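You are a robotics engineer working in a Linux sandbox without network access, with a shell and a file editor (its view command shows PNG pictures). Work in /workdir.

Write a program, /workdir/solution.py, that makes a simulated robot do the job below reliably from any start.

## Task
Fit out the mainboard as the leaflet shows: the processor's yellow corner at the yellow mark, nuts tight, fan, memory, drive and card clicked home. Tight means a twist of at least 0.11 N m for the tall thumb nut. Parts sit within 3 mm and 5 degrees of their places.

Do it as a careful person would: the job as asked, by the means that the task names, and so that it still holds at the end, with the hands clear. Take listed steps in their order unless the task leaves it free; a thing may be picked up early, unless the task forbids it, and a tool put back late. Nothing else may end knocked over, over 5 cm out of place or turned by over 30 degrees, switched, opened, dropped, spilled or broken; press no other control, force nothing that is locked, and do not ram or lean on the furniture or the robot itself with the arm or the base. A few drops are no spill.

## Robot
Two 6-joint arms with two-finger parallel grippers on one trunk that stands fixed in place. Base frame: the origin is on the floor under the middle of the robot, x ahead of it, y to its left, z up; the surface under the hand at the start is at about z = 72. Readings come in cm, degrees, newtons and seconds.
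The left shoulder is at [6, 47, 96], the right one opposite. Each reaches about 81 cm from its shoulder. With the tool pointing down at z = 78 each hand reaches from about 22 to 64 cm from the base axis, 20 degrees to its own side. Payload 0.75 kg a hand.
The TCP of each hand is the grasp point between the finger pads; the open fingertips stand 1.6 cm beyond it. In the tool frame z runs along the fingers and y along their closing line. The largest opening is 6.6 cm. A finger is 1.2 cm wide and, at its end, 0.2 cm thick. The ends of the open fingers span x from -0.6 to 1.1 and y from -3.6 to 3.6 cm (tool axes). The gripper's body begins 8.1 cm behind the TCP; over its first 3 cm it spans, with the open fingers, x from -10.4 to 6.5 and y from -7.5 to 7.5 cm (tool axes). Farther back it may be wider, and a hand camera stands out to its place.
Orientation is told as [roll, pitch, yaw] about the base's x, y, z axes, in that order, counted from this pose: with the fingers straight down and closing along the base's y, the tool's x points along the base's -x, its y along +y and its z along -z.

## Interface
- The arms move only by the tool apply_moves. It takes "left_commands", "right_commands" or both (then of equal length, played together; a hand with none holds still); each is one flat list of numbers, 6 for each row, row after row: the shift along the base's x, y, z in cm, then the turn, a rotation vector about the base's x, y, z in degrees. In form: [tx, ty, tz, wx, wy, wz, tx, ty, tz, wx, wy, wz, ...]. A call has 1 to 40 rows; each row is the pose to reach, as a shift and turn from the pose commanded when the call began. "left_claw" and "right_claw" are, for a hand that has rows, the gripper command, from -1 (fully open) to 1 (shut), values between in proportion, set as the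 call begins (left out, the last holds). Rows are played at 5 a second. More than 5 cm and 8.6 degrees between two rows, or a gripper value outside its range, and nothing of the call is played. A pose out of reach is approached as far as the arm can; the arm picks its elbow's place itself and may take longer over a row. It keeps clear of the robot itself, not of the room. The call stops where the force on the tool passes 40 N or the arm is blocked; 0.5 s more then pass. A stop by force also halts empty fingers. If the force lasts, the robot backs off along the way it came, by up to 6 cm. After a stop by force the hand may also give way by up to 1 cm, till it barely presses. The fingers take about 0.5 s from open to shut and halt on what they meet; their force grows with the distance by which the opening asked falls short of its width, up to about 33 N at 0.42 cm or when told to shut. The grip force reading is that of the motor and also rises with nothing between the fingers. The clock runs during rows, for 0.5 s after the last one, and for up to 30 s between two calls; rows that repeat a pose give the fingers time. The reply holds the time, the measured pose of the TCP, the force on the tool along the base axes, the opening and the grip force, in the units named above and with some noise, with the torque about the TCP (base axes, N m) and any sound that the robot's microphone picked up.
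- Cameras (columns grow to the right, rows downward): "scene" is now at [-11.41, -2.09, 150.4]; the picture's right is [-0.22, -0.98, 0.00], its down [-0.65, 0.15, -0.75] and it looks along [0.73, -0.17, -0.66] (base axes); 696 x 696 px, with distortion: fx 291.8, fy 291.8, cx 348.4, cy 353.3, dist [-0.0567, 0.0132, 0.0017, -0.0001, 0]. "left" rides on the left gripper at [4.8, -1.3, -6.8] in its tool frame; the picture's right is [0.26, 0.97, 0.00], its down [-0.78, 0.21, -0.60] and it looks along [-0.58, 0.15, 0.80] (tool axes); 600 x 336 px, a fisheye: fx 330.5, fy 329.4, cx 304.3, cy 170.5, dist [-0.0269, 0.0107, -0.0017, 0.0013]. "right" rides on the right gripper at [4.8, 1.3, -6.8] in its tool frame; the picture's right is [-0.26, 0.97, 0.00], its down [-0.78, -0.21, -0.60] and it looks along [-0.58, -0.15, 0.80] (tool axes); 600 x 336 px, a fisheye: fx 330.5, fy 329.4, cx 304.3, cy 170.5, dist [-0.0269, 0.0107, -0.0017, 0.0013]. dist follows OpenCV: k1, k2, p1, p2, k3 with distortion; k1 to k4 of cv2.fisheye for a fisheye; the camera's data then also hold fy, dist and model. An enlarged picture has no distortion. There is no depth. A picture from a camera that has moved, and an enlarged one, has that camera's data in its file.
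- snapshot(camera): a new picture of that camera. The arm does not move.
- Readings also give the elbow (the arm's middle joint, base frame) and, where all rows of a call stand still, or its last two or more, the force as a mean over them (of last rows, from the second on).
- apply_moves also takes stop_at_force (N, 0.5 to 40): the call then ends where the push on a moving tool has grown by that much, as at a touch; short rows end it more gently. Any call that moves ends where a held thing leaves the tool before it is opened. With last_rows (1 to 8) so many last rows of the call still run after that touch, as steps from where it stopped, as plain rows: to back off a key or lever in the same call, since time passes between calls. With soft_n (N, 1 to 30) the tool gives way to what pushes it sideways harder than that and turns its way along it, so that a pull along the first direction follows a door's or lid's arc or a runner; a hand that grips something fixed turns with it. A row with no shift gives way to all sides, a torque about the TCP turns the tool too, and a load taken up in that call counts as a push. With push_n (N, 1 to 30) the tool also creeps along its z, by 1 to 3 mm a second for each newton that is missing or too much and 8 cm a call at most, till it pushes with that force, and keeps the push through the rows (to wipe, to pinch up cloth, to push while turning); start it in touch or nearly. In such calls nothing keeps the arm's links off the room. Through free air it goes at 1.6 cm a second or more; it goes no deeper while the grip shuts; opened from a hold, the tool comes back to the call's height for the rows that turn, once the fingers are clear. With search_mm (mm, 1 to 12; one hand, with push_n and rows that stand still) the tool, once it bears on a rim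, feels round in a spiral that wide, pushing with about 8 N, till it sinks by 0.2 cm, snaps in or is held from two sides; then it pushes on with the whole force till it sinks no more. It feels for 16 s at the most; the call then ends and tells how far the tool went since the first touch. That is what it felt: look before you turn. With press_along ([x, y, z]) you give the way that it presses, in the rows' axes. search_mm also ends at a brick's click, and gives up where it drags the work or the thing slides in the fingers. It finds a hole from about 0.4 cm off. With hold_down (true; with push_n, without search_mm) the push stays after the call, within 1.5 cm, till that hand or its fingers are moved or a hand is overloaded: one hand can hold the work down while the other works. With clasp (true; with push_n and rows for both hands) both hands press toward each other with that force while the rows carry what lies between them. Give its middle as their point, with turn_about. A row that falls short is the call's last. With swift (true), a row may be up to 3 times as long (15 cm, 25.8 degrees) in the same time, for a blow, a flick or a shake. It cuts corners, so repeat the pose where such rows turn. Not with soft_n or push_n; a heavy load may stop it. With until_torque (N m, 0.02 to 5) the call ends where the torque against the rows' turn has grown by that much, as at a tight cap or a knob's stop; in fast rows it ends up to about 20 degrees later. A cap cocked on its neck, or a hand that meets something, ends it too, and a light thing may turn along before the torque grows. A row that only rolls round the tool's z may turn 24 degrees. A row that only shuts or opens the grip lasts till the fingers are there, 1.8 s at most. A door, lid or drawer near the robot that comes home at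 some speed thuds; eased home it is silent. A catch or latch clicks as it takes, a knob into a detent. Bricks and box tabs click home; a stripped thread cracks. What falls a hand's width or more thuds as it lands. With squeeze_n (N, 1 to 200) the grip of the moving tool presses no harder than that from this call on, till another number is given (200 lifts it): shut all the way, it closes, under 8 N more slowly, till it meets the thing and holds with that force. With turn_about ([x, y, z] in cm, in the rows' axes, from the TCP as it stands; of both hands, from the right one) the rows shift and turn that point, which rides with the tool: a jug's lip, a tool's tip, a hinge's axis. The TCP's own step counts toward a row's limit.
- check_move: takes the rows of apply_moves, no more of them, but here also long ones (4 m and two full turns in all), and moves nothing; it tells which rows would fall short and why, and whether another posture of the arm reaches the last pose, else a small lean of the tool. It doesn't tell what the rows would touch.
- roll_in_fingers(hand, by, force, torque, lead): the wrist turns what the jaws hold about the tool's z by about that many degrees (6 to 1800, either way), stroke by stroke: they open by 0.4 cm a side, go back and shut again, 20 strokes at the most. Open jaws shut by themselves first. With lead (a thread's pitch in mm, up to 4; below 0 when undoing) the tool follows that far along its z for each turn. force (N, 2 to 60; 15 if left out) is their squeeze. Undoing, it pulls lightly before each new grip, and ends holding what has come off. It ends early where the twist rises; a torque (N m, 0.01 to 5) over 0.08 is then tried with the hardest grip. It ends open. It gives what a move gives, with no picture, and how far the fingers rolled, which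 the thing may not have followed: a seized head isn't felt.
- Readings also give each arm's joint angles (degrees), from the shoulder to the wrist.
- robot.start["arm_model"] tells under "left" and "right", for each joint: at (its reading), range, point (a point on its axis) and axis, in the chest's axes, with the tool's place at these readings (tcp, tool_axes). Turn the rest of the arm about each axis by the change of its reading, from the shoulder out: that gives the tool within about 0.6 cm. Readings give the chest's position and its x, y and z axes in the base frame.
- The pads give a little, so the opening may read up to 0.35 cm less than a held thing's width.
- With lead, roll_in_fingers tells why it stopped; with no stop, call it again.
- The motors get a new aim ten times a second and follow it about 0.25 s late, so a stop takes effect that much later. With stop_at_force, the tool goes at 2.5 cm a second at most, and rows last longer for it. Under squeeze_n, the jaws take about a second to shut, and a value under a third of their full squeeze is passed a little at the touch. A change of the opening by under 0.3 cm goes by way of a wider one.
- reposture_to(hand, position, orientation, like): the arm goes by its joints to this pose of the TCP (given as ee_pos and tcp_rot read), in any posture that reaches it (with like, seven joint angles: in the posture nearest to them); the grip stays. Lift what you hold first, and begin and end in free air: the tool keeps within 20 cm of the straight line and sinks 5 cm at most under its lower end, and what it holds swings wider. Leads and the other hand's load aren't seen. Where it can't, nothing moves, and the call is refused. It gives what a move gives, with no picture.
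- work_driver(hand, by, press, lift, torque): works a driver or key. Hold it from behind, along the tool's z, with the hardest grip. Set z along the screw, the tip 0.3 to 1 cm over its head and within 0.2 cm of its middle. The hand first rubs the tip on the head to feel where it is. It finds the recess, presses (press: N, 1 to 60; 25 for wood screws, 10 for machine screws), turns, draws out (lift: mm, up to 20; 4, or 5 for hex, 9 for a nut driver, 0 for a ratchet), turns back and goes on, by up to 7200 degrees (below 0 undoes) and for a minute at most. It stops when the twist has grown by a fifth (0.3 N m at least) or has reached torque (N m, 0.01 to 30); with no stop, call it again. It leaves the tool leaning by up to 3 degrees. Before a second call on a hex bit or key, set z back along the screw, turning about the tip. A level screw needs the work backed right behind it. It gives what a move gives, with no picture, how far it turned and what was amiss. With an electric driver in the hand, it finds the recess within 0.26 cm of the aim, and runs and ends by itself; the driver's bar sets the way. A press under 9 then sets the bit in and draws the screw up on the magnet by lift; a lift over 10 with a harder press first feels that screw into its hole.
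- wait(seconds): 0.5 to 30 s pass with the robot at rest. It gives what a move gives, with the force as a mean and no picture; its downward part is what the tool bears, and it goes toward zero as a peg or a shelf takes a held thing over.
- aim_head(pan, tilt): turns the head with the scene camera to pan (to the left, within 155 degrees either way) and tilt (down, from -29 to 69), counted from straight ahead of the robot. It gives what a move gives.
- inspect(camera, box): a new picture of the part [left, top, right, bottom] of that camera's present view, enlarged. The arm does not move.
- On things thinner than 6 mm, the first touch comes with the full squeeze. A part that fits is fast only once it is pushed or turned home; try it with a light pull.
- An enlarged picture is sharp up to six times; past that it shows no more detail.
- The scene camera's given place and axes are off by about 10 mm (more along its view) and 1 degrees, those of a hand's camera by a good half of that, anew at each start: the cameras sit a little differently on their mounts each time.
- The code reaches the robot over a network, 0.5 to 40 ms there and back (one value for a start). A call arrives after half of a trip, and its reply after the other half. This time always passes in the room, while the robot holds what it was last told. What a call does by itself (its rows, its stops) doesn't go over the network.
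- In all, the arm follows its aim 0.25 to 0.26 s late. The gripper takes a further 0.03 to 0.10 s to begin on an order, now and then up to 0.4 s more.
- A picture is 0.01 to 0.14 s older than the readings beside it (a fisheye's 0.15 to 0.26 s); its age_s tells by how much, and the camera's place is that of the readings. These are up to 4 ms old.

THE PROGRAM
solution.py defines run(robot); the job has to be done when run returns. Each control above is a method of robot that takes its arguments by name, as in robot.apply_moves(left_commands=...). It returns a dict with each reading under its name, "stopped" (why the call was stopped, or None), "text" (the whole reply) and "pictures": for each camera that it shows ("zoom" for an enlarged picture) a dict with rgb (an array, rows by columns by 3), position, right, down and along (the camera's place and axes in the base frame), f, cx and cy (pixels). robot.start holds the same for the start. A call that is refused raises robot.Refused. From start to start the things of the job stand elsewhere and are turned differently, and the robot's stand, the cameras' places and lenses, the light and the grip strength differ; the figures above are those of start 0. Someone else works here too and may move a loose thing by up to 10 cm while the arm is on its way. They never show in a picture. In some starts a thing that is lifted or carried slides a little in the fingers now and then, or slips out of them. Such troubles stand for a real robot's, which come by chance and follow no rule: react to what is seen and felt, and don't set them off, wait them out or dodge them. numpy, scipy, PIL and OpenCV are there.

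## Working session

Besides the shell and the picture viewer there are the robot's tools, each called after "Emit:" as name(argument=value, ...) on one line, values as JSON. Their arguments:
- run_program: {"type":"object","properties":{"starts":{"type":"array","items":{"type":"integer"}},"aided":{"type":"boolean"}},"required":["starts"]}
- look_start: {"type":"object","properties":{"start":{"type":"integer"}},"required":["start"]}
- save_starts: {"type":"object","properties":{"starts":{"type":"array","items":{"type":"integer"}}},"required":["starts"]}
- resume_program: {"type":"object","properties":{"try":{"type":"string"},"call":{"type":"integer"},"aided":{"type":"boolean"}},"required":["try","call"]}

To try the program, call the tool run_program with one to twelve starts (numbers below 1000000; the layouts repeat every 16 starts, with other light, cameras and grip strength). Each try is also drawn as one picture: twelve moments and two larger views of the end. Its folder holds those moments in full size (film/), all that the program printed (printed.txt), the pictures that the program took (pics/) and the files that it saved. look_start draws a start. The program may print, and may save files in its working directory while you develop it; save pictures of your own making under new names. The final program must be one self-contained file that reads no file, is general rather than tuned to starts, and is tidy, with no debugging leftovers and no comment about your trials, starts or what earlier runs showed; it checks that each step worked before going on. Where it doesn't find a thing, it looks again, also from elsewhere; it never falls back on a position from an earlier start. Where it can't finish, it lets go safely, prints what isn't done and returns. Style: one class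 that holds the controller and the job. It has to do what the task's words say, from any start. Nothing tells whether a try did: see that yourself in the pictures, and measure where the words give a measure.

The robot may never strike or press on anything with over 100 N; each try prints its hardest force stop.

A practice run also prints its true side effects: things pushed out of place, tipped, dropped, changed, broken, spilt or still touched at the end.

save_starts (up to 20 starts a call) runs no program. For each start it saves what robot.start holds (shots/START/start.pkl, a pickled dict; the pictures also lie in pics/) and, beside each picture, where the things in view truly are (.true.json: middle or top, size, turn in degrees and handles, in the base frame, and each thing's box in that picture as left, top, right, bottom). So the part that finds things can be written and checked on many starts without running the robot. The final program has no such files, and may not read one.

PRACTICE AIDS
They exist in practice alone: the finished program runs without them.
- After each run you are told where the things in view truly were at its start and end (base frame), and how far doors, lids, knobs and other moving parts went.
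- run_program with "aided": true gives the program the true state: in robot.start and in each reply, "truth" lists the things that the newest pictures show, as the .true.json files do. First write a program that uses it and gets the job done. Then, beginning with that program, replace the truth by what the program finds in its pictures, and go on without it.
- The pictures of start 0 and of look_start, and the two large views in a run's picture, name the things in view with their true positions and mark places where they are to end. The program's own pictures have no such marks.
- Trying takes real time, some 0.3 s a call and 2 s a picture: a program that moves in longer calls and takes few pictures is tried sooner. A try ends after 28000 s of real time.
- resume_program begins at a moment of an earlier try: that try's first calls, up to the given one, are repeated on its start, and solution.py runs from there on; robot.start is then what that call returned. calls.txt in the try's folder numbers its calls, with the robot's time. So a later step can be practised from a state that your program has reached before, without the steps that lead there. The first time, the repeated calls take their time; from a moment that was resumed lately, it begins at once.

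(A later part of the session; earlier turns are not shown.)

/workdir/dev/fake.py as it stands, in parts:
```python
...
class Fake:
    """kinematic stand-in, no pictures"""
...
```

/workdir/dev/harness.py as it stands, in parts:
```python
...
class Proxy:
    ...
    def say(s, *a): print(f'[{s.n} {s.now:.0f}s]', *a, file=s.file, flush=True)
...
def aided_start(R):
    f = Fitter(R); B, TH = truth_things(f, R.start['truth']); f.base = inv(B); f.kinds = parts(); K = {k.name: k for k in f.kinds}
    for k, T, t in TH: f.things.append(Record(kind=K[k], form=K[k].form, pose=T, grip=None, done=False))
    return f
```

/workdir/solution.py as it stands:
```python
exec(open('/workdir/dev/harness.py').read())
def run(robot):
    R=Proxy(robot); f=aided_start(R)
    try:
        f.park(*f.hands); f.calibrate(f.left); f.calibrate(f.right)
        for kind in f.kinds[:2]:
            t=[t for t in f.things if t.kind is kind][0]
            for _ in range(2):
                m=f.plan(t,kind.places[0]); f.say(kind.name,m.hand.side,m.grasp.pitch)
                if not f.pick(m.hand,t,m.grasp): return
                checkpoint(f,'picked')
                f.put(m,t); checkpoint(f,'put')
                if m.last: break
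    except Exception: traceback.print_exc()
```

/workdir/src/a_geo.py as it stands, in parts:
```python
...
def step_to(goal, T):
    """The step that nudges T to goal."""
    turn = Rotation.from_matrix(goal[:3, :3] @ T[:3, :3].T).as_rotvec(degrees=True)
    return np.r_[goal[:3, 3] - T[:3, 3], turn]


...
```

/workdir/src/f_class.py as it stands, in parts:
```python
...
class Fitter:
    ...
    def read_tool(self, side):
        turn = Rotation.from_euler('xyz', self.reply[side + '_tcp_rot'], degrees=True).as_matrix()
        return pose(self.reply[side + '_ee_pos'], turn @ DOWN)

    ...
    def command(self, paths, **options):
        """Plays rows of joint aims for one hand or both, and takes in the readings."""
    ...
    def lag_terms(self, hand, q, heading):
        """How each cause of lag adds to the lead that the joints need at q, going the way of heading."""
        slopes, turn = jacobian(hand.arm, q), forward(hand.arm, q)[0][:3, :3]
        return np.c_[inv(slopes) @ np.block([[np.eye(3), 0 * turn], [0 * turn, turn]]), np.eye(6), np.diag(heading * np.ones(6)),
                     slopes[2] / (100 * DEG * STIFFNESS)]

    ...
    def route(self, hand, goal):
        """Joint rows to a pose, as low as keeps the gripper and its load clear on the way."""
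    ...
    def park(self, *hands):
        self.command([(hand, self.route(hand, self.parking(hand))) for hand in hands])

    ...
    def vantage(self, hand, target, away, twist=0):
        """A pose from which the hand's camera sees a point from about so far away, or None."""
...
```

```bash
cd /workdir; cat src/g_handle.py; cat dev/lib.py dev/harness.py dev/fake.py
```

```text
    # ------------------------------------------------------------ planning

    def reach_cost(self, hand, T):
        """What it costs the arm to work at tool poses and just above them; infinite where it can't."""
        room = np.minimum(self.joints(hand, T)[1], self.joints(hand, shifted(T, 4 * Z))[1])
        return np.where((room > 3) & (T[..., 2, 2] < -0.5), (12 / room.clip(3)) ** 2, np.inf)

    def crowding(self, T, gap, but):
        """What it costs that the gripper is near other things at T; infinite where it would touch them."""
        clear = self.clearance(place(shifted(T, 0.4 * Z), gripper_points(gap)), but)
        return 0.1 / clear if clear > 0.15 else np.inf

    def ways(self, hand, thing, poses):
        """For each grasp of a thing, the least cost of holding it so at one of the poses, and that pose."""
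        kind = thing.kind
        poses = (np.array(poses)[:, None] @ kind.turns).reshape(-1, 4, 4)
        costs = self.reach_cost(hand, poses @ np.array([grasp.pose for grasp in kind.grasps])[:, None])
        for grasp, row in zip(kind.grasps, costs):
            for k in np.argsort(row):
                if np.isfinite(row[k]):
                    row[k] += self.crowding(poses[k] @ grasp.pose, grasp.gap, [thing])
                    if np.isfinite(row[k]):
                        row[np.arange(len(row)) != k] = np.inf
                        break
        return Record(cost=costs.min(1), pose=poses[costs.argmin(1)])

    def free_spots(self, thing):
        """Upright poses on the blue board or the pedestal where a thing has room, the handiest for both arms first."""
        kind, heights = thing.kind, height_map(self.standing([thing]))
        spots = np.array([PEDESTAL] + [(x, y) for x in np.arange(-13, 10) for y in np.arange(-30, 31)])
        middle = height_at(heights, spots[:, None] + square(.7, .7))
        level = middle.max(1)
        firm = (middle.min(1) == level) & ((np.abs(level - KIT_TOP) < 0.01) | (np.arange(len(spots)) == 0))
        shoulders = np.array([place(self.base, hand.arm.shoulder)[:2] for hand in self.hands])
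        order = np.argsort(np.linalg.norm(spots[:, None] - shoulders, axis=2).max(1))
        yaws = np.arange(0, 360 / len(kind.turns), 15)
        turns = np.array([pose(turn=yaw * Z) for yaw in yaws])
        poses = np.array([pose((*spots[k], level[k])) for k in order if firm[k]])[:, None] @ turns
        low, high = kind.form.low.min(0) - 0.6, kind.form.high.max(0) + 0.6
        foot = np.array([(x, y, 0, 1) for x in np.linspace(low[0], high[0], 12) for y in np.linspace(low[1], high[1], 12)])
        under = height_at(heights, np.einsum('syij,fj->syfi', poses[..., :2, :], foot)).max(-1)
        return poses[under < poses[..., 2, 3] + 0.01][:80000 // (len(kind.turns) * len(kind.grasps))]

    def plan(self, thing, goal):
        """The next move of a thing: straight to its goal, or to where it can be taken up in a better way."""
        kind = thing.kind
        own = np.array([grasp.cost for grasp in kind.grasps])
        take = [self.ways(hand, thing, [thing.pose]) for hand in self.hands]
        give = [self.ways(hand, thing, [goal]) for hand in self.hands]
        cost = np.array([a.cost + b.cost + own for a, b in zip(take, give)])
        h, g = np.unravel_index(cost.argmin(), cost.shape)
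        best = Record(cost=cost[h, g], h=h, g=g, to=give[h].pose[g], last=True)
        spots = self.free_spots(thing) if best.cost > DETOUR else []
        if len(spots):
            tools = (spots[:, None] @ kind.turns)[:, :, None] @ np.array([grasp.pose for grasp in kind.grasps])
            there = np.stack([self.reach_cost(hand, tools) for hand in self.hands], 1)
            legs = [(there + np.array([way.cost + share * own for way in ways])[:, None]).reshape(len(spots), -1)
                    for ways, share in ((take, 0.3), (give, 1))]
            total = legs[0].min(1) + legs[1].min(1) + DETOUR
            for k in np.argsort(total)[:300]:
                picks = [np.unravel_index(leg[k].argmin(), there.shape[1:]) for leg in legs]
                if total[k] < best.cost and np.isfinite(sum(self.crowding(tools[k, t, g], kind.grasps[g].gap, [thing])
                                                            for _, t, g in picks)):
                    h, t, g = picks[0]
                    best = Record(cost=total[k], h=h, g=g, to=spots[k] @ kind.turns[t], last=False)
        if np.isinf(best.cost):
            return None
        thing.pose = take[best.h].pose[best.g]
        return Record(hand=self.hands[best.h], grasp=kind.grasps[best.g], to=best.to, last=best.last, cost=best.cost)

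    # ------------------------------------------------------------ taking and putting

    def around(self, thing, margin):
        corners = place(self.pose_of(thing), thing.kind.skin)
        return (corners[:, None] + margin * np.r_[np.eye(3), -np.eye(3)]).reshape(-1, 3)

    def sight(self, hand, thing, cov, margin=None):
        """Looks at a thing that stands or is held, and corrects its pose."""
        view = self.look(hand, None if margin is None else self.around(thing, margin))
        prior = self.pose_of(thing)
        found = fit(view, thing.form, prior, cov, [(self.bench, np.eye(4)), *self.in_the_way(view, thing)])
        self.say('sight', thing.kind.name, view.placed, round(found.support, 2), found.count, step_to(found.pose, prior))  #DEV
        self.show(view, thing, found.pose)  #DEV
        if found.support < 0.45:
            return False
        if hand.held is thing:
            thing.grip = inv(self.tool(hand)) @ found.pose
        else:
            thing.pose = found.pose
        return True

    def set_gap(self, hand, gap):
        hand.gap = gap
        self.command([(hand, [hand.row])])

    def set_load(self, hand, thing):
        hand.held = thing
        hand.lag[LOAD], hand.lag_doubt[LOAD], hand.lag_doubt[:, LOAD] = 0, 0, 0
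        if thing is not None:
            hand.lag[LOAD], hand.lag_doubt[LOAD, LOAD] = thing.kind.weight, (0.5 * thing.kind.weight) ** 2

    def pick(self, hand, thing, grasp):
        """Takes up a thing, and finds how it lies in the fingers."""
        hand.gap = grasp.gap
        above = place(thing.pose, thing.kind.skin)[:, 2].max() - place(thing.pose @ grasp.pose, TIP)[2] + 0.6
        self.travel(hand, shifted(thing.pose @ grasp.pose, (above + 2) * Z))
        if not self.sight(hand, thing, spread((.4, .4, .3), (2, 2, 4))):
            return False
        self.come_down(hand, shifted(thing.pose @ grasp.pose, above * Z), TIP, 0.2)
        if not self.sight(hand, thing, spread(.15, 1.5), 2):
            return False
        self.slide(hand, thing.pose @ grasp.pose, 3)
        self.say('at grasp', step_to(thing.pose @ grasp.pose, self.tool(hand)))  #DEV
        self.set_gap(hand, 0)
        self.say('gap', self.reply[hand.side + '_finger_gap'], self.reply[hand.side + '_grip_force'])  #DEV
        thing.grip, thing.pose = inv(self.tool(hand)) @ thing.pose, None
        self.set_load(hand, thing)
        self.slide(hand, shifted(self.tool(hand), 2.5 * Z))
        return self.sight(hand, thing, spread(.15, 4), 2)

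    def push_lead(self, hand, q, force):
        """The lead of the joints with which the fingertips press straight down."""
        return (lever(forward(hand.arm, q)[0][:3, :3] @ TIP) @ jacobian(hand.arm, q))[2] * -force / (100 * DEG * STIFFNESS)

    def bear_down(self, hand, goal, force, wiggle=0.0):
        """Lowers the tool toward a pose and presses down with about that force, while the wrist circles by wiggle cm."""
        path = self.straight(hand, goal, 2)
        rows, q = self.lead_rows(hand, path, True)[0][:-2], path[-1]
        count = int(force / 5) + 1
        rows += [rows[-1] + self.push_lead(hand, q, force * (k + 1) / count) for k in range(count)]
        sideways = inv((lever(forward(hand.arm, q)[0][:3, :3] @ TIP) @ jacobian(hand.arm, q))[:2, 3:5])
        sizes = wiggle * np.array([.5, .7, .9, 1, 1, 1, 1, 1, .9, .8, .6, .4] if wiggle else [])
        rows += [rows[-1] + np.r_[0, 0, 0, sideways @ [np.cos(1.1 * k), np.sin(1.1 * k)] * size, 0]
                 for k, size in enumerate(sizes)] + rows[-1:] * 2
        return self.command([(hand, rows)])

    def relax(self, hand):
        self.command([(hand, [self.aim_for(hand, hand.q)] * 2)])

    def line_up(self, hand, to, height):
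        """Brings the held thing right above a pose."""
        thing = hand.held
        self.travel(hand, shifted(to, (height + 2) * Z) @ inv(thing.grip))
        self.sight(hand, thing, spread(.15, 3), 3)
        self.come_down(hand, shifted(to, (height + 1) * Z) @ inv(thing.grip), thing.grip[:3, 3], 1)
        self.sight(hand, thing, spread(.08, 1.5), 2)
        self.come_down(hand, shifted(to, (height + 0.4) * Z) @ inv(thing.grip), thing.grip[:3, 3], 0.1)
        self.say('settled', step_to(shifted(to, (height + .4) * Z), self.pose_of(thing)))  #DEV

    def let_go(self, hand, gap):
        thing = hand.held
        thing.pose = self.pose_of(thing)
        self.set_load(hand, None)
        self.relax(hand)
        self.set_gap(hand, gap)
        above = place(thing.pose, thing.kind.skin)[:, 2].max() - place(self.tool(hand), TIP)[2] + 1
        self.slide(hand, shifted(self.tool(hand), above * Z))

    def put(self, move, thing):
        hand, kind = move.hand, thing.kind
        self.line_up(hand, move.to, kind.entry if move.last else 0.1)
        for force, wiggle in ((2, 0), (2, .3), (kind.push, 0))[:1 + move.last * (1 + (kind.push > 0))]:
            self.bear_down(hand, move.to @ inv(thing.grip), force, wiggle)
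            self.say('down', force, step_to(move.to, self.pose_of(thing)), self.reply[hand.side + '_force'])  #DEV
        self.let_go(hand, move.grasp.gap)
        self.sight(hand, thing, spread(.2, 3), 2)
        self.say('put', step_to(move.to, thing.pose))  #DEV
import glob, json, pickle, sys, os, time
PAR = json.load(open('/workdir/dev/par.json')) if os.path.exists('/workdir/dev/par.json') else {}
USED = {}
def P(name, default):
    USED[name] = default
    return PAR.get(name, default)
for _f in sorted(glob.glob('/workdir/src/[a-e]_*.py')): exec(compile(open(_f).read(), _f, 'exec'))
np.set_printoptions(precision=2, suppress=True, linewidth=200)
def load_pic(f):
    c = json.load(open(f+'.json')); c['rgb'] = cv2.imread(f+'.png')[..., ::-1]
    v = view_of(c); v.name = f
    return v
def tool_of(r, h): return pose(r[h+'_ee_pos'], Rotation.from_euler('xyz', r[h+'_tcp_rot'], degrees=True).as_matrix() @ DOWN)
def overlay(view, things, others=(), s=2, gamma=.75, crop=None, count=2500):
    im = cv2.resize((255*(view.rgb[..., ::-1]/255)**gamma).astype(np.uint8), None, fx=s, fy=s, interpolation=cv2.INTER_CUBIC)
    for k, (form, T) in enumerate(things):
        e = outline(view, form, T, [t for j, t in enumerate(things) if j != k]+list(others), count=count)
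        for p in e.pixels:
            cv2.circle(im, tuple(int(v) for v in ((p+.5)*s-.5)*16), 12, [(255,0,255),(0,255,255),(0,0,255),(255,255,0)][k % 4], -1, cv2.LINE_AA, 4)
    if crop is not None: im = im[int(crop[1]*s):int(crop[3]*s), int(crop[0]*s):int(crop[2]*s)]
    return im
def sheet(ims, cols, size=None, out='/workdir/view/m.png'):
    if size: ims = [cv2.resize(i, None, fx=size/max(i.shape[:2]), fy=size/max(i.shape[:2]), interpolation=cv2.INTER_AREA) for i in ims]
    H = max(i.shape[0] for i in ims); W = max(i.shape[1] for i in ims)
    ims = [np.pad(i, ((0, H-i.shape[0]), (0, W-i.shape[1]), (0, 0))) for i in ims]
    while len(ims) % cols: ims.append(ims[0]*0)
    cv2.imwrite(out, np.vstack([np.hstack(ims[i:i+cols]) for i in range(0, len(ims), cols)]))
MOUNT={'left':pose([4.75,-1.257,-6.78],[-31.14,-23.95,72.42]),'right':pose([4.75,1.257,-6.78],[-25.69,-33.34,100.8])}
KIND={'processor':'processor','finned heatsink':'heatsink','tall thumb nut':'nut','white heatsink fan':'fan','red memory stick':'stick','plug-in drive':'drive','graphics card':'card'}
def truth_of(k): return json.load(open(f'/workdir/shots/{k%16}/pics/000_scene.true.json'))['things']
def true_pose(t):
    k=KIND[t['name']]; c=np.array(t['centre'])
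    T=pose(c,[0,0,t['yaw']+90])
    return T@pose([.75*(k=='card'),-.52*(k=='card'),-t['size'][2]/2])
def plot(panels, cols, w=300, h=240, out='/workdir/view/m.png'):
    ims=[]; C=[(200,60,0),(0,0,220),(0,150,0),(150,0,150),(0,140,200),(80,80,80)]
    for title,series in panels:
        im=np.full((h,w,3),255,np.uint8); A=np.concatenate([np.c_[x,y] for x,y in series]); lo,hi=A.min(0),A.max(0)+1e-9
        f=lambda p:(np.array([8,h-16])+(p-lo)/(hi-lo)*[w-16,-(h-34)])
        z=f(np.zeros(2)).astype(int); cv2.line(im,(0,z[1]),(w,z[1]),(200,200,200)); cv2.line(im,(z[0],0),(z[0],h),(200,200,200))
        for k,(x,y) in enumerate(series):
            p=f(np.c_[x,y]).astype(np.int32); cv2.polylines(im,[p],False,C[k%6],1,cv2.LINE_AA)
            for u in p: cv2.circle(im,tuple(map(int,u)),1,C[k%6],-1)
        cv2.putText(im,f'{title} y {lo[1]:.2f}..{hi[1]:.2f}',(2,11),0,.38,(0,0,0)); cv2.putText(im,f'x {lo[0]:.2f}..{hi[0]:.2f}',(2,h-3),0,.38,(0,0,0)); cv2.rectangle(im,(0,0),(w-1,h-1),(0,0,0)); ims.append(im)
    sheet(ims,cols,out=out)
exec(open('/workdir/dev/lib.py').read())
exec(compile(''.join(open(f).read() for f in sorted(glob.glob('/workdir/src/[f-y]_*.py'))), 'fitter', 'exec'))
import traceback
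class Proxy:
    def __init__(s, robot):
        s.robot, s.start, s.Refused, s.log, s.n = robot, robot.start, robot.Refused, [], 0
        s.file = open('log.txt', 'w'); s.t0 = time.time(); s.now = robot.start.get('time_s', 0)
    def say(s, *a): print(f'[{s.n} {s.now:.0f}s]', *a, file=s.file, flush=True)
    def __getattr__(s, name):
        def call(**k):
            r = getattr(s.robot, name)(**k); s.n += 1; s.now = r.get('time_s', s.now)
            s.log.append((name, k, {a: b for a, b in r.items() if a != 'pictures'}))
            if name not in ('snapshot', 'inspect'):
                odd = [l for l in r['text'].split('\n') if not l.startswith(('time_s', 'left_', 'right_', 'chest', 'head pan', 'left joints allow', 'right joints allow'))]
                odd = [l.replace('(the readings are from after the stop); the commanded pose is now the measured one', '') for l in odd if l and not l.startswith('stops so far')]
                if odd: s.say(name, odd)
            return r
        return call
def truth_things(f, truth):
    b = np.array([t['centre'] for t in truth if t['name'] == 'test mainboard'][0]); B = pose([b[0], b[1], 72])
    return B, [(KIND[t['name']], inv(B) @ true_pose(t), t) for t in truth if t['name'] in KIND]
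def _say(self, *a): self.robot.say(*a)
def _show(self, view, thing=None, T=None):
    things = [(self.bench, np.eye(4))] + ([(thing.form, T)] if thing is not None else []) + ([view.jaws] if view.jaws else [])
    cv2.imwrite(f'ov_{self.robot.n:04d}.jpg', overlay(view, things, self.in_the_way(view, thing)[:-1], s=1, count=400), [1, 92])
Fitter.say, Fitter.show = _say, _show
def checkpoint(f, name=''):
    d = {k: v for k, v in f.__dict__.items() if k not in ('robot', 'bench', 'room')}
    for v in [f.scene] + [h.camera for h in f.hands]: v.blurred = {}
    d['reply'] = {k: v for k, v in f.reply.items() if k != 'pictures'}
    pickle.dump(d, open(f'state_{f.robot.n}.pkl', 'wb')); f.say('checkpoint', name)
def restore(R, run, call):
    f = Fitter.__new__(Fitter); f.__dict__.update(pickle.load(open(glob.glob(f'/workdir/runs/{run}*/state_{call}.pkl')[0], 'rb')))
    f.robot = R; R.n = call; R.now = f.reply['time_s']; f.bench = shape(mainboard() + kit_board()); f.room = shape(surroundings(), 50)
    f.kinds = parts(); K = {k.name: k for k in f.kinds}
    for t in f.things: t.kind = K[t.kind.name]; t.form = t.kind.form
    return f
def aided_start(R):
    f = Fitter(R); B, TH = truth_things(f, R.start['truth']); f.base = inv(B); f.kinds = parts(); K = {k.name: k for k in f.kinds}
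    for k, T, t in TH: f.things.append(Record(kind=K[k], form=K[k].form, pose=T, grip=None, done=False))
    return f
exec(open('/workdir/dev/harness.py').read())
class Fake:
    """kinematic stand-in, no pictures"""
    Refused=RuntimeError
    def __init__(s,k):
        s.start=pickle.load(open(f'/workdir/shots/{k}/start.pkl','rb')); s.start['truth']=truth_of(k); s.r=dict(s.start); s.r['text']=''; s.cmd={h:tool_of(s.r,h) for h in ('left','right')}; s.t=0
    def apply_moves(s,**k):
        n=0
        for h in s.cmd:
            if h+'_commands' in k:
                rows=np.reshape(k[h+'_commands'],(-1,6)); n=len(rows); P=[s.cmd[h]]+[nudge(s.cmd[h],r) for r in rows]
                d=np.array([step_to(b,a) for a,b in zip(P,P[1:])]); m=3 if k.get('swift') else 1
                assert np.linalg.norm(d[:,:3],axis=1).max()<5*m and np.linalg.norm(d[:,3:],axis=1).max()<8.6*m,d
                s.cmd[h]=P[-1]; s.r[h+'_ee_pos']=P[-1][:3,3]; s.r[h+'_tcp_rot']=Rotation.from_matrix(P[-1][:3,:3]@DOWN).as_euler('xyz',degrees=True)
        s.t+=n*.2+.5; s.r['time_s']=s.t; return dict(s.r)
    def snapshot(s,camera): return dict(pictures={camera:s.start['pictures'][camera]|dict(rgb=np.zeros((336,600,3)))})
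    def inspect(s,camera,box): return dict(pictures={'zoom':s.start['pictures'][camera]|dict(rgb=np.zeros((336,600,3)))})
if __name__=='__main__':
    os.makedirs('/tmp/fake',exist_ok=True); os.chdir('/tmp/fake'); exec(open('/workdir/solution.py').read()); r=Fake(int(sys.argv[1])); run(r); print(r.t)
```

```bash
cd /workdir; cat runs/012_start12/log.txt | cut -c1-230; ls runs/012_start12 runs/012_start12/pics | head -80; cat tools/mont.py
```

```text
[3 12s]     follow 0 28 miss [-0.23  0.27 -0.7 ] dq [ 0.17 -0.09  1.4  -0.36 -0.84  0.49] [ 1.  1. -1. -1. -1.  1.] lag [0.13 1.13 0.36 0.1  0.14 0.1  0.  ]
[4 12s] learn 0.67 1054 [-0.53 -0.5  -0.31 -0.1   0.    0.12]
[5 12s] learn 0.82 5725 [-0.16  0.65 -0.09 -0.41  2.72 -1.15]
[6 19s]     follow 0 15 miss [-0.1   0.47 -0.56] dq [-0.56  1.21 -2.15  1.57  3.68 -1.22] [-1.  1. -1.  1. -1. -1.] lag [0.12 1.03 0.39 0.1  0.15 0.09 0.  ]
[7 19s] learn 0.83 6022 [-0.12  0.1   0.08 -0.54  0.15 -0.16]
[10 30s]     follow 0 13 miss [-0.21 -0.2  -0.5 ] dq [-0.49  0.96 -0.36  0.93  1.02 -0.78] [ 1.  1. -1. -1. -1. -1.] lag [0.13 1.09 0.38 0.1  0.15 0.1  0.  ]
[11 30s] learn 0.67 1147 [-0.16  0.28 -0.15  0.06 -0.03  0.3 ]
[12 30s] learn 0.79 6215 [ 0.53  0.3   0.03 -0.72 -2.52  3.36]
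[13 36s]     follow 0 14 miss [-0.37 -0.25 -0.39] dq [ 0.51  0.56 -0.08 -0.96  0.99  0.98] [ 1.  1. -1. -1. -1.  1.] lag [0.13 0.96 0.43 0.1  0.16 0.09 0.  ]
[14 36s] learn 0.79 5853 [ 0.02  0.01  0.04  0.25 -0.02 -0.01]
[14 36s] processor right 5
[15 41s]     follow 0 12 miss [-0.36 -0.3  -0.48] dq [ 0.2   0.46 -0.   -0.2   0.77  0.14] [ 1.  1. -1.  1.  1.  1.] lag [0.13 0.89 0.47 0.1  0.14 0.1  0.  ]
[16 41s] learn 0.77 2207 [ 0.14  0.02  0.11 -0.68 -0.09  0.27]
[16 41s] sight processor True 0.87 547 [ 0.04 -0.07 -0.02 -0.11 -0.24 -0.04]
[17 44s]     follow 1 3 miss [-0.3  -0.21 -0.5 ] dq [ 0.07  0.45  0.09  0.19  0.32 -0.1 ] [-0.8  1.  -1.  -1.  -1.  -0.4] lag [0.12 0.74 0.52 0.12 0.16 0.1  0.  ]
[18 46s]     follow 1 2 miss [-0.31 -0.41 -1.12] dq [ 0.09  0.89  0.47 -0.15 -0.24 -0.07] [-0.7 -1.  -1.  -1.   1.   1. ] lag [0.12 1.26 0.58 0.11 0.14 0.1  0.  ]
[19 48s]     follow 1 1 miss [-0.01 -0.01  0.2 ] dq [ 0.06 -0.31  0.21 -0.15 -0.    0.18] [-0.9 -1.  -1.   1.  -1.   0.3] lag [0.12 1.21 0.58 0.13 0.15 0.1  0.  ]
[20 48s] sight processor False 0.74 793 [-0.09 -0.22 -0.19 -0.24 -0.18  0.12]
[21 50s]     follow 1 3 miss [-0.12 -0.24 -0.12] dq [ 0.05 -0.28  0.8  -0.23 -0.29  0.17] [-0.2  1.   1.  -1.  -1.  -1. ] lag [0.12 1.23 0.42 0.13 0.16 0.13 0.  ]
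[21 50s] at grasp [0.12 0.23 0.12 0.31 0.03 0.03]
[22 51s] gap 3.61 25.8
[23 53s]     follow 1 4 miss [ 0.1   0.05 -0.06] dq [-0.01  0.19 -0.24 -0.11 -0.07 -0.16] [ 0.  -1.  -1.  -0.5  1.   1. ] lag [0.12 1.24 0.4  0.13 0.19 0.14 0.3 ]
[24 53s] sight processor False 0.78 735 [-0.12  0.2   0.36  0.12  4.65 -0.18]
[24 53s] checkpoint picked
[25 58s]     follow 0 10 miss [-0.03  0.02  0.28] dq [ 0.05 -0.54  0.39 -0.01 -0.23  0.11] [-1.  1.  1.  1. -1. -1.] lag [0.13 1.27 0.39 0.13 0.19 0.14 0.29]
[26 58s] learn 0.85 6513 [ 0.1  -0.01  0.13  0.12 -0.14 -0.11]
[26 58s] sight processor True 0.68 736 [-0.    0.02 -0.01  1.35  0.65  0.03]
[27 61s]     follow 1 2 miss [ 0.07 -0.06  0.11] dq [-0.09 -0.1  -0.08 -0.06  0.21  0.11] [ 1.  1. -1. -1. -1.  1.] lag [0.14 1.3  0.38 0.13 0.2  0.13 0.29]
[28 61s] learn 0.81 4640 [-0.11 -0.05 -0.04 -0.12  0.2  -0.02]
[28 61s] sight processor True 0.73 738 [ 0.   -0.   -0.01 -0.03 -0.36  0.  ]
[29 64s]     follow 1 1 miss [ 0.06 -0.04  0.03] dq [ 0.    0.02 -0.13 -0.28  0.18  0.12] [-0.1  1.  -0.8  1.  -1.  -1. ] lag [0.14 1.31 0.38 0.16 0.2  0.12 0.29]
[29 64s] settled [-0.06  0.04 -0.03  0.2   0.08 -0.06]
[30 65s] down 2 [-0.1   0.01 -0.53 -0.21  0.37 -0.12] [1.1, -0.1, 19.7]
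[31 69s] down 2 [-0.29 -0.24 -0.56 -0.41  0.55  0.09] [-8.7, -8.7, 11.7]
[34 73s]     follow 1 3 miss [0.07 0.06 0.35] dq [-0.01 -0.37 -0.1   0.05  0.26 -0.01] [ 0.1 -1.  -1.   0.6  1.  -0.7] lag [0.15 1.18 0.38 0.16 0.19 0.12 0.  ]
[35 73s] learn 0.8 3227 [-0.03 -0.03 -0.    0.05  0.09  0.03]
[35 73s] sight processor True 0.78 687 [-0.04 -0.03 -0.5  -0.89 -0.06  0.52]
[35 73s] put [-0.25 -0.22 -0.07  0.47  0.61 -0.43]
[35 73s] checkpoint put
[35 73s] heatsink left -10
[37 84s]     follow 0 18 miss [-0.52  0.28  0.14] dq [ 0.01 -0.64  0.82  0.42  0.62 -0.16] [ 1.  1. -1. -1. -1.  1.] lag [0.12 1.03 0.44 0.11 0.16 0.09 0.  ]
[38 84s] sight heatsink False 0.21 667 [ -0.66   1.5   -0.41   3.07   2.63 -10.36]
runs/012_start12:
calls.txt
film
film.png
log.txt
ov_0016.jpg
ov_0020.jpg
ov_0024.jpg
ov_0026.jpg
ov_0028.jpg
ov_0035.jpg
ov_0038.jpg
pics
printed.txt
solution.py
state_24.pkl
state_35.pkl

runs/012_start12/pics:
000_left.json
000_left.png
000_right.json
000_right.png
000_scene.json
000_scene.png
002_left.json
002_left.png
005_left.json
005_left.png
006_left.json
006_left.png
009_left.json
009_left.png
010_right.json
010_right.png
014_right.json
014_right.png
015_right.json
015_right.png
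019_right.json
019_right.png
021_right.json
021_right.png
026_zoom.json
026_zoom.png
031_zoom.json
031_zoom.png
034_zoom.json
034_zoom.png
036_zoom.json
036_zoom.png
045_zoom.json
045_zoom.png
050_left.json
050_left.png
import sys, cv2, numpy as np
# usage: mont.py out cols size files...
out, cols, size = sys.argv[1], int(sys.argv[2]), int(sys.argv[3])
ims=[]
for f in sys.argv[4:]:
    im=cv2.imread(f)
    s=size/max(im.shape[:2]); im=cv2.resize(im,None,fx=s,fy=s,interpolation=cv2.INTER_AREA)
    lab=f.replace('runs/','').replace('/pics','').replace('.png','')[-30:]
    cv2.putText(im,lab,(3,14),cv2.FONT_HERSHEY_SIMPLEX,0.45,(0,255,255),1,cv2.LINE_AA)
    ims.append(im)
H=max(i.shape[0] for i in ims); W=max(i.shape[1] for i in ims)
ims=[np.pad(i,((0,H-i.shape[0]),(0,W-i.shape[1]),(0,0))) for i in ims]
while len(ims)%cols: ims.append(ims[0]*0)
cv2.imwrite(out,np.vstack([np.hstack(ims[i:i+cols]) for i in range(0,len(ims),cols)]))
```

View /workdir/start0/pics/000_scene.png

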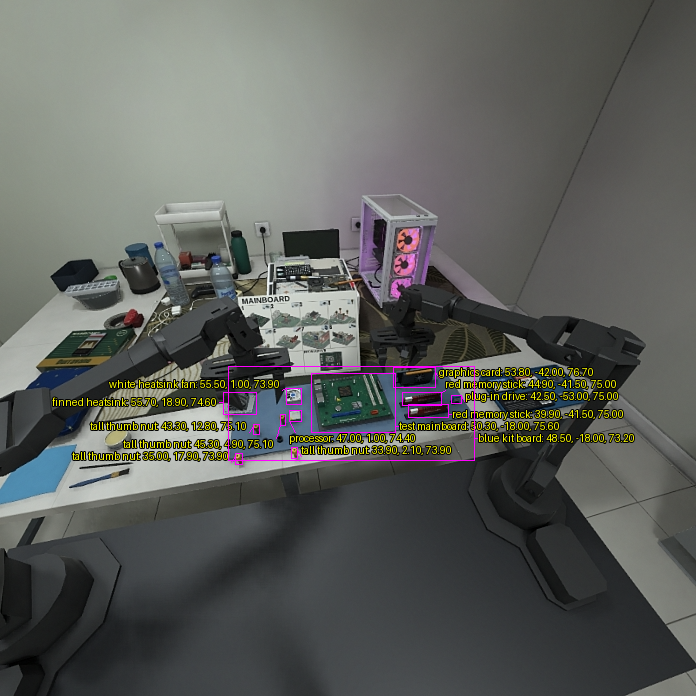

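```bash
cd /workdir; python3 tools/mont.py view/m.png 3 600 runs/012_start12/ov_0020.jpg runs/012_start12/ov_0024.jpg runs/012_start12/ov_0026.jpg runs/012_start12/ov_0028.jpg runs/012_start12/ov_0035.jpg runs/012_start12/ov_0038.jpg; ls runs/003_start1/pics
```

```text
000_left.json
000_left.png
000_right.json
000_right.png
000_scene.json
000_scene.png
002_zoom.json
002_zoom.png
003_zoom.json
003_zoom.png
004_zoom.json
004_zoom.png
005_zoom.json
005_zoom.png
```

View /workdir/view/m.png

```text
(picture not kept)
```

```bash
cd /workdir; python3 tools/mont.py view/m.png 1 1100 runs/003_start1/pics/005_zoom.png
```

```text
(no output)
```

View /workdir/view/m.png

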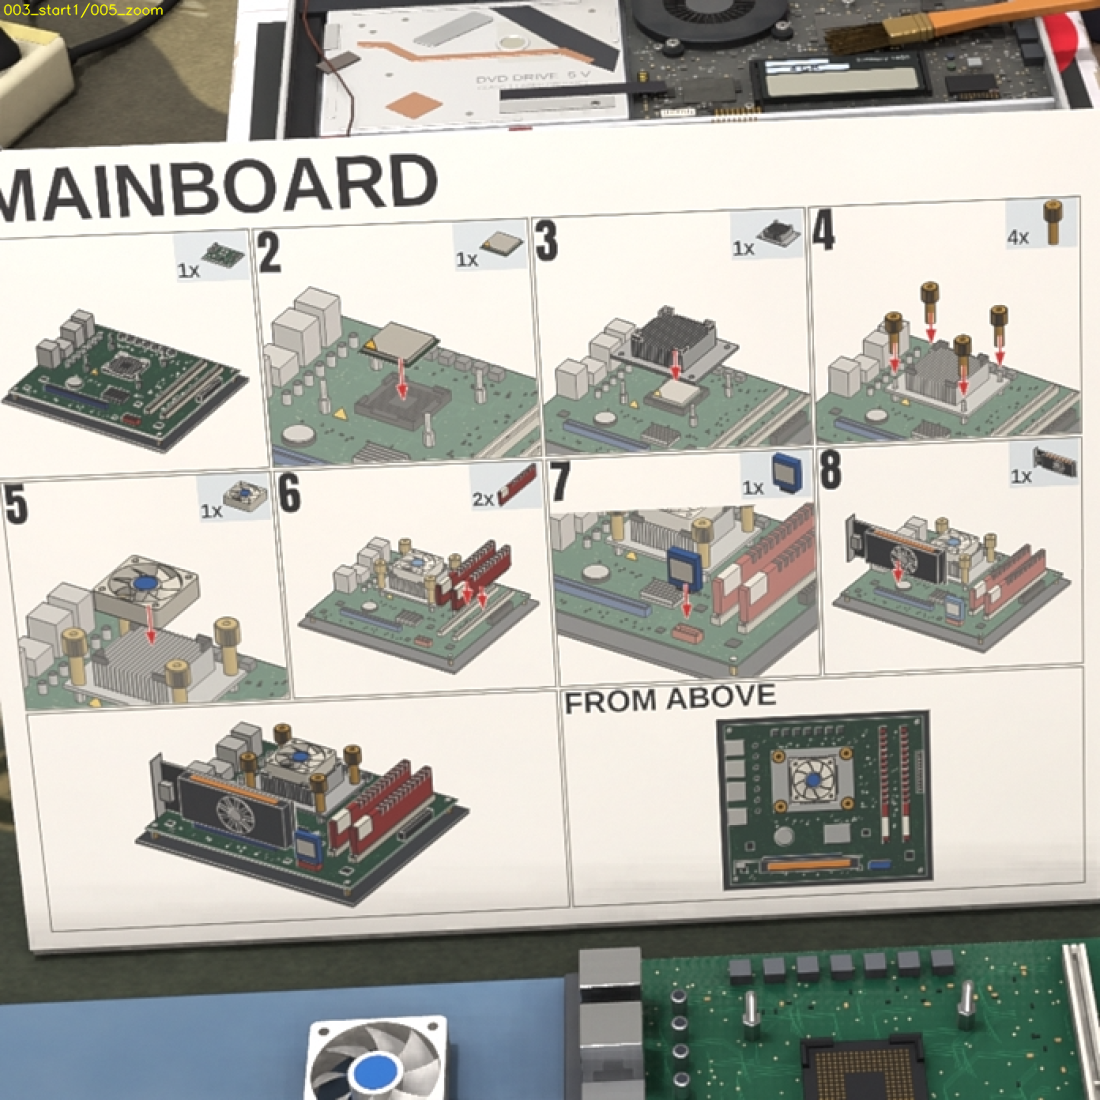

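```bash
cd /workdir; head -c 1500 runs/012_start12/calls.txt; cat > solution.py <<'E'
exec(open('/workdir/dev/harness.py').read())
def run(robot):
    R=Proxy(robot); f=aided_start(R); h=f.right
    try:
        f.park(*f.hands)
        A=f.vantage(h,BOARD_TOP*Z,24,-50); B=f.vantage(h,BOARD_TOP*Z,19,50); C=f.vantage(h,np.array([-3,19,3.]),19,0)
        for name,T in zip('ABABCACB',(A,B,A,B,C,A,C,B)):
            path=list(f.route(h,T)); 
            f.command([(h,path+[path[-1]]*3)])
            R.say(name,len(path),'q',path[-1].round(0),'dq',h.q-path[-1],'cart',step_to(f.read_tool('right'),h.aim))
            f.command([(h,[path[-1]]*5)])
            R.say(name,'   again dq',h.q-path[-1],'cart',step_to(f.read_tool('right'),h.aim))
    except Exception: traceback.print_exc()
E
```

```text
1 4.7 s apply_moves
2 4.8 s snapshot
3 11.8 s apply_moves
4 11.8 s snapshot
5 13.5 s snapshot
6 19.0 s apply_moves
7 19.0 s snapshot
8 19.8 s snapshot
9 25.7 s apply_moves
10 29.6 s apply_moves
11 29.6 s snapshot
12 31.2 s snapshot
13 36.2 s apply_moves
14 36.2 s snapshot
15 41.1 s apply_moves
16 41.2 s snapshot
17 44.4 s apply_moves
18 46.1 s apply_moves
19 47.6 s apply_moves
20 47.6 s inspect
21 50.2 s apply_moves
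22 51.1 s apply_moves
23 53.3 s apply_moves
24 53.3 s inspect
25 57.5 s apply_moves
26 57.5 s inspect
27 60.6 s apply_moves
28 60.6 s inspect
29 63.5 s apply_moves
30 65.3 s apply_moves
31 69.4 s apply_moves
32 70.3 s apply_moves
33 71.2 s apply_moves
34 73.2 s apply_moves
35 73.2 s inspect
36 79.4 s apply_moves
37 84.4 s apply_moves
38 84.4 s snapshot
```

Emit:
run_program(starts=[12], aided=true)

```text
start 12: the program ran to its end; ended at 45 s after 17 calls; force stops 0; side effects: none; picture: runs/013_start12/film.png
truly, at the start (base frame, cm): processor middle [37.0, 1.0, 74.4], turned -90.0 degrees; finned heatsink middle [46.6, 15.3, 74.6], turned 15.0 degrees; tall thumb nut middle [24.7, 0.4, 73.9], turned 51.0 degrees; tall thumb nut middle [23.9, 7.8, 73.9], turned -114.0 degrees; tall thumb nut middle [32.7, 14.8, 75.1], turned -4.0 degrees; tall thumb nut middle [24.8, 17.5, 73.9], turned 79.0 degrees; white heatsink fan middle [44.1, 2.9, 73.9], turned 26.0 degrees; red memory stick middle [29.9, -41.5, 75.0], turned -180.0 degrees; red memory stick middle [34.9, -41.5, 75.0], turned -180.0 degrees; plug-in drive middle [32.5, -53.0, 75.0], turned -90.0 degrees; graphics card middle [43.8, -42.0, 76.7], turned -90.0 degrees; test mainboard middle [40.3, -18.0, 75.6], turned -90.0 degrees; blue kit board middle [38.5, -18.0, 73.2], turned -90.0 degrees; mainboard leaflet middle [66.0, -4.7, 85.7], turned -94.0 degrees
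truly, at the end (base frame, cm): processor middle [37.0, 1.0, 74.4], turned -90.0 degrees; finned heatsink middle [46.6, 15.3, 74.6], turned 15.0 degrees; tall thumb nut middle [24.7, 0.4, 73.9], turned 51.0 degrees; tall thumb nut middle [23.9, 7.8, 73.9], turned -114.0 degrees; tall thumb nut middle [32.7, 14.8, 75.1], turned -4.0 degrees; tall thumb nut middle [24.8, 17.5, 73.9], turned 79.0 degrees; white heatsink fan middle [44.1, 2.9, 73.9], turned 26.0 degrees; red memory stick middle [29.9, -41.5, 75.0], turned -180.0 degrees; red memory stick middle [34.9, -41.5, 75.0], turned -180.0 degrees; plug-in drive middle [32.5, -53.0, 75.0], turned -90.0 degrees; graphics card middle [43.8, -42.0, 76.7], turned -90.0 degrees; test mainboard middle [40.3, -18.0, 75.6], turned -90.0 degrees; blue kit board middle [38.5, -18.0, 73.2], turned -90.0 degrees; blue brush middle [27.0, 56.3, 72.3], turned -82.0 degrees; mainboard leaflet middle [66.0, -4.7, 85.7], turned -94.0 degrees; plastic spudger middle [31.0, 56.0, 72.2], turned -94.0 degrees
```

```bash
cd /workdir; cat runs/013*/log.txt
```

```text
[2 8s] A 13 q [ 38.  15. 101.   0.  64. -53.] dq [-0.65 -0.24  0.27  1.05  1.39 -0.58] cart [-0.41 -0.47  0.05 -0.1   1.7  -0.52]
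[3 10s] A    again dq [-0.65 -0.26  0.28  1.07  1.26 -0.59] cart [-0.38 -0.44  0.06  0.    1.6  -0.52]
[4 14s] B 15 q [44. 26. 93. -0. 61. 53.] dq [ 0.02 -0.95  1.42 -0.42 -0.49  0.34] cart [-0.3  -0.44  0.09 -0.25 -0.26 -0.12]
[5 16s] B    again dq [ 0.02 -0.9   1.35 -0.42 -0.47  0.34] cart [-0.28 -0.42  0.08 -0.25 -0.26 -0.12]
[6 20s] A 15 q [ 38.  15. 101.   0.  64. -53.] dq [-0.2   1.49 -0.31  0.85  0.5  -0.65] cart [-0.2   0.01 -0.91 -0.41  1.8   0.08]
[7 21s] A    again dq [-0.17  1.46 -0.28  0.76  0.56 -0.59] cart [-0.22 -0.02 -0.9  -0.51  1.8   0.08]
[8 25s] B 15 q [44. 26. 93. -0. 61. 53.] dq [-0.06 -0.68  1.2  -0.14 -0.36  0.03] cart [-0.29 -0.39 -0.02 -0.2   0.03 -0.02]
[9 27s] B    again dq [-0.04 -0.67  1.18 -0.16 -0.49  0.05] cart [-0.25 -0.35 -0.02 -0.12 -0.08 -0.02]
[10 30s] C 10 q [58. 46. 57.  0. 77.  1.] dq [-0.42 -0.67  1.85  0.62 -1.09 -0.18] cart [-0.03 -0.41 -0.3   0.25  0.56 -0.39]
[11 32s] C    again dq [-0.43 -0.73  1.95  0.72 -1.24 -0.23] cart [-0.04 -0.39 -0.29  0.38  0.59 -0.39]
[12 34s] A 8 q [ 38.  15. 101.   0.  64. -53.] dq [-0.05  1.88 -0.62  0.87  0.91 -0.21] cart [-0.27  0.09 -1.04 -0.7   2.2  -0.23]
[13 36s] A    again dq [-0.08  1.86 -0.59  0.87  0.9  -0.23] cart [-0.27  0.07 -1.04 -0.7   2.2  -0.23]
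[14 38s] C 8 q [58. 46. 57.  0. 77.  1.] dq [-0.26 -1.02  2.29  0.62 -1.28 -0.43] cart [-0.2  -0.4  -0.19  0.33  0.5   0.01]
[15 40s] C    again dq [-0.26 -1.06  2.34  0.62 -1.4  -0.43] cart [-0.19 -0.38 -0.18  0.41  0.45  0.01]
[16 43s] B 10 q [44. 26. 93. -0. 61. 53.] dq [ 0.36  1.12  0.87 -0.41 -0.51  0.18] cart [-0.52 -0.28 -1.26 -1.28  0.82  0.39]
[17 45s] B    again dq [ 0.31  1.03  1.   -0.34 -0.63  0.09] cart [-0.52 -0.31 -1.25 -1.18  0.81  0.39]
```

```bash
cd /workdir; cat > dev/t23.py <<'E'
exec(open('/workdir/dev/fake.py').read().split("if __name__")[0])
import re
os.makedirs('/tmp/fake',exist_ok=True); os.chdir('/tmp/fake')
r=Fake(12); R=Proxy(r); f=aided_start(R); h=f.right
print(r.start['right_tcp_rot'], r.start['right_ee_pos'])
f.park(*f.hands)
A=f.vantage(h,BOARD_TOP*Z,24,-50); B=f.vantage(h,BOARD_TOP*Z,19,50); C=f.vantage(h,np.array([-3,19,3.]),19,0)
L=[l for l in open(glob.glob('/workdir/runs/013*/log.txt')[0]) if 'again' in l]
D=[np.array(re.findall(r'dq \[(.*?)\]',l)[0].split(),float) for l in L]
M=[];
for T in (A,B,A,B,C,A,C,B):
    path=list(f.route(h,T)); st=np.diff([h.q,*path],axis=0); head=np.sign(st[-1]); f.command([(h,path)])
    M.append(f.lag_terms(h,path[-1],head)); print(head, st[-1])
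M=np.concatenate(M); y=-np.concatenate(D)
S=np.diag(LAG_DOUBT**2); x=LAG+S@M.T@np.linalg.solve(M@S@M.T+np.eye(len(y))*.1**2,y-M@LAG)
print(x[AIM],x[SAG],x[SLACK]); print((y-M@x).reshape(-1,6))
E
python3 dev/t23.py
```

```text
[-0.4, 0.4, 0.1] [33.95, -30.08, 106.81]
[ 1.  1. -1.  1. -1. -1.] [ 2.9   3.61 -2.3   0.   -1.31 -4.04]
[ 1.  1. -1.  1. -1.  1.] [ 0.4   0.71 -0.48  0.   -0.23  7.07]
[-1. -1.  1.  1.  1. -1.] [-0.4  -0.71  0.48  0.    0.23 -7.07]
[ 1.  1. -1.  1. -1.  1.] [ 0.4   0.71 -0.48  0.   -0.23  7.07]
[ 1.  1. -1.  1.  1. -1.] [ 1.47  2.05 -3.65  0.    1.61 -5.2 ]
[-1. -1.  1. -1. -1. -1.] [-2.59 -3.89  5.47 -0.   -1.58 -6.75]
[ 1.  1. -1.  1.  1.  1.] [ 2.59  3.89 -5.47  0.    1.58  6.75]
[-1. -1.  1. -1. -1.  1.] [-1.47 -2.05  3.65 -0.   -1.61  5.2 ]
[ 0.14  0.12 -0.37  0.65  0.67 -0.16] [-0.03 -1.25  0.07  0.08 -0.13 -0.  ] [0.18 0.92 0.32 0.02 0.25 0.16]
[[ 0.04  0.04  0.03 -0.13 -0.27 -0.  ]
 [-0.09  0.05  0.11  0.16 -0.1  -0.18]
 [-0.09  0.16 -0.06  0.18 -0.06 -0.  ]
 [-0.03 -0.18  0.28 -0.1  -0.08  0.11]
 [ 0.11 -0.22  0.   -0.16  0.03  0.24]
 [-0.18 -0.24  0.25  0.1   0.09 -0.36]
 [-0.06  0.11 -0.39 -0.06  0.19  0.11]
 [-0.03 -0.03 -0.19  0.11  0.06  0.07]]
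```

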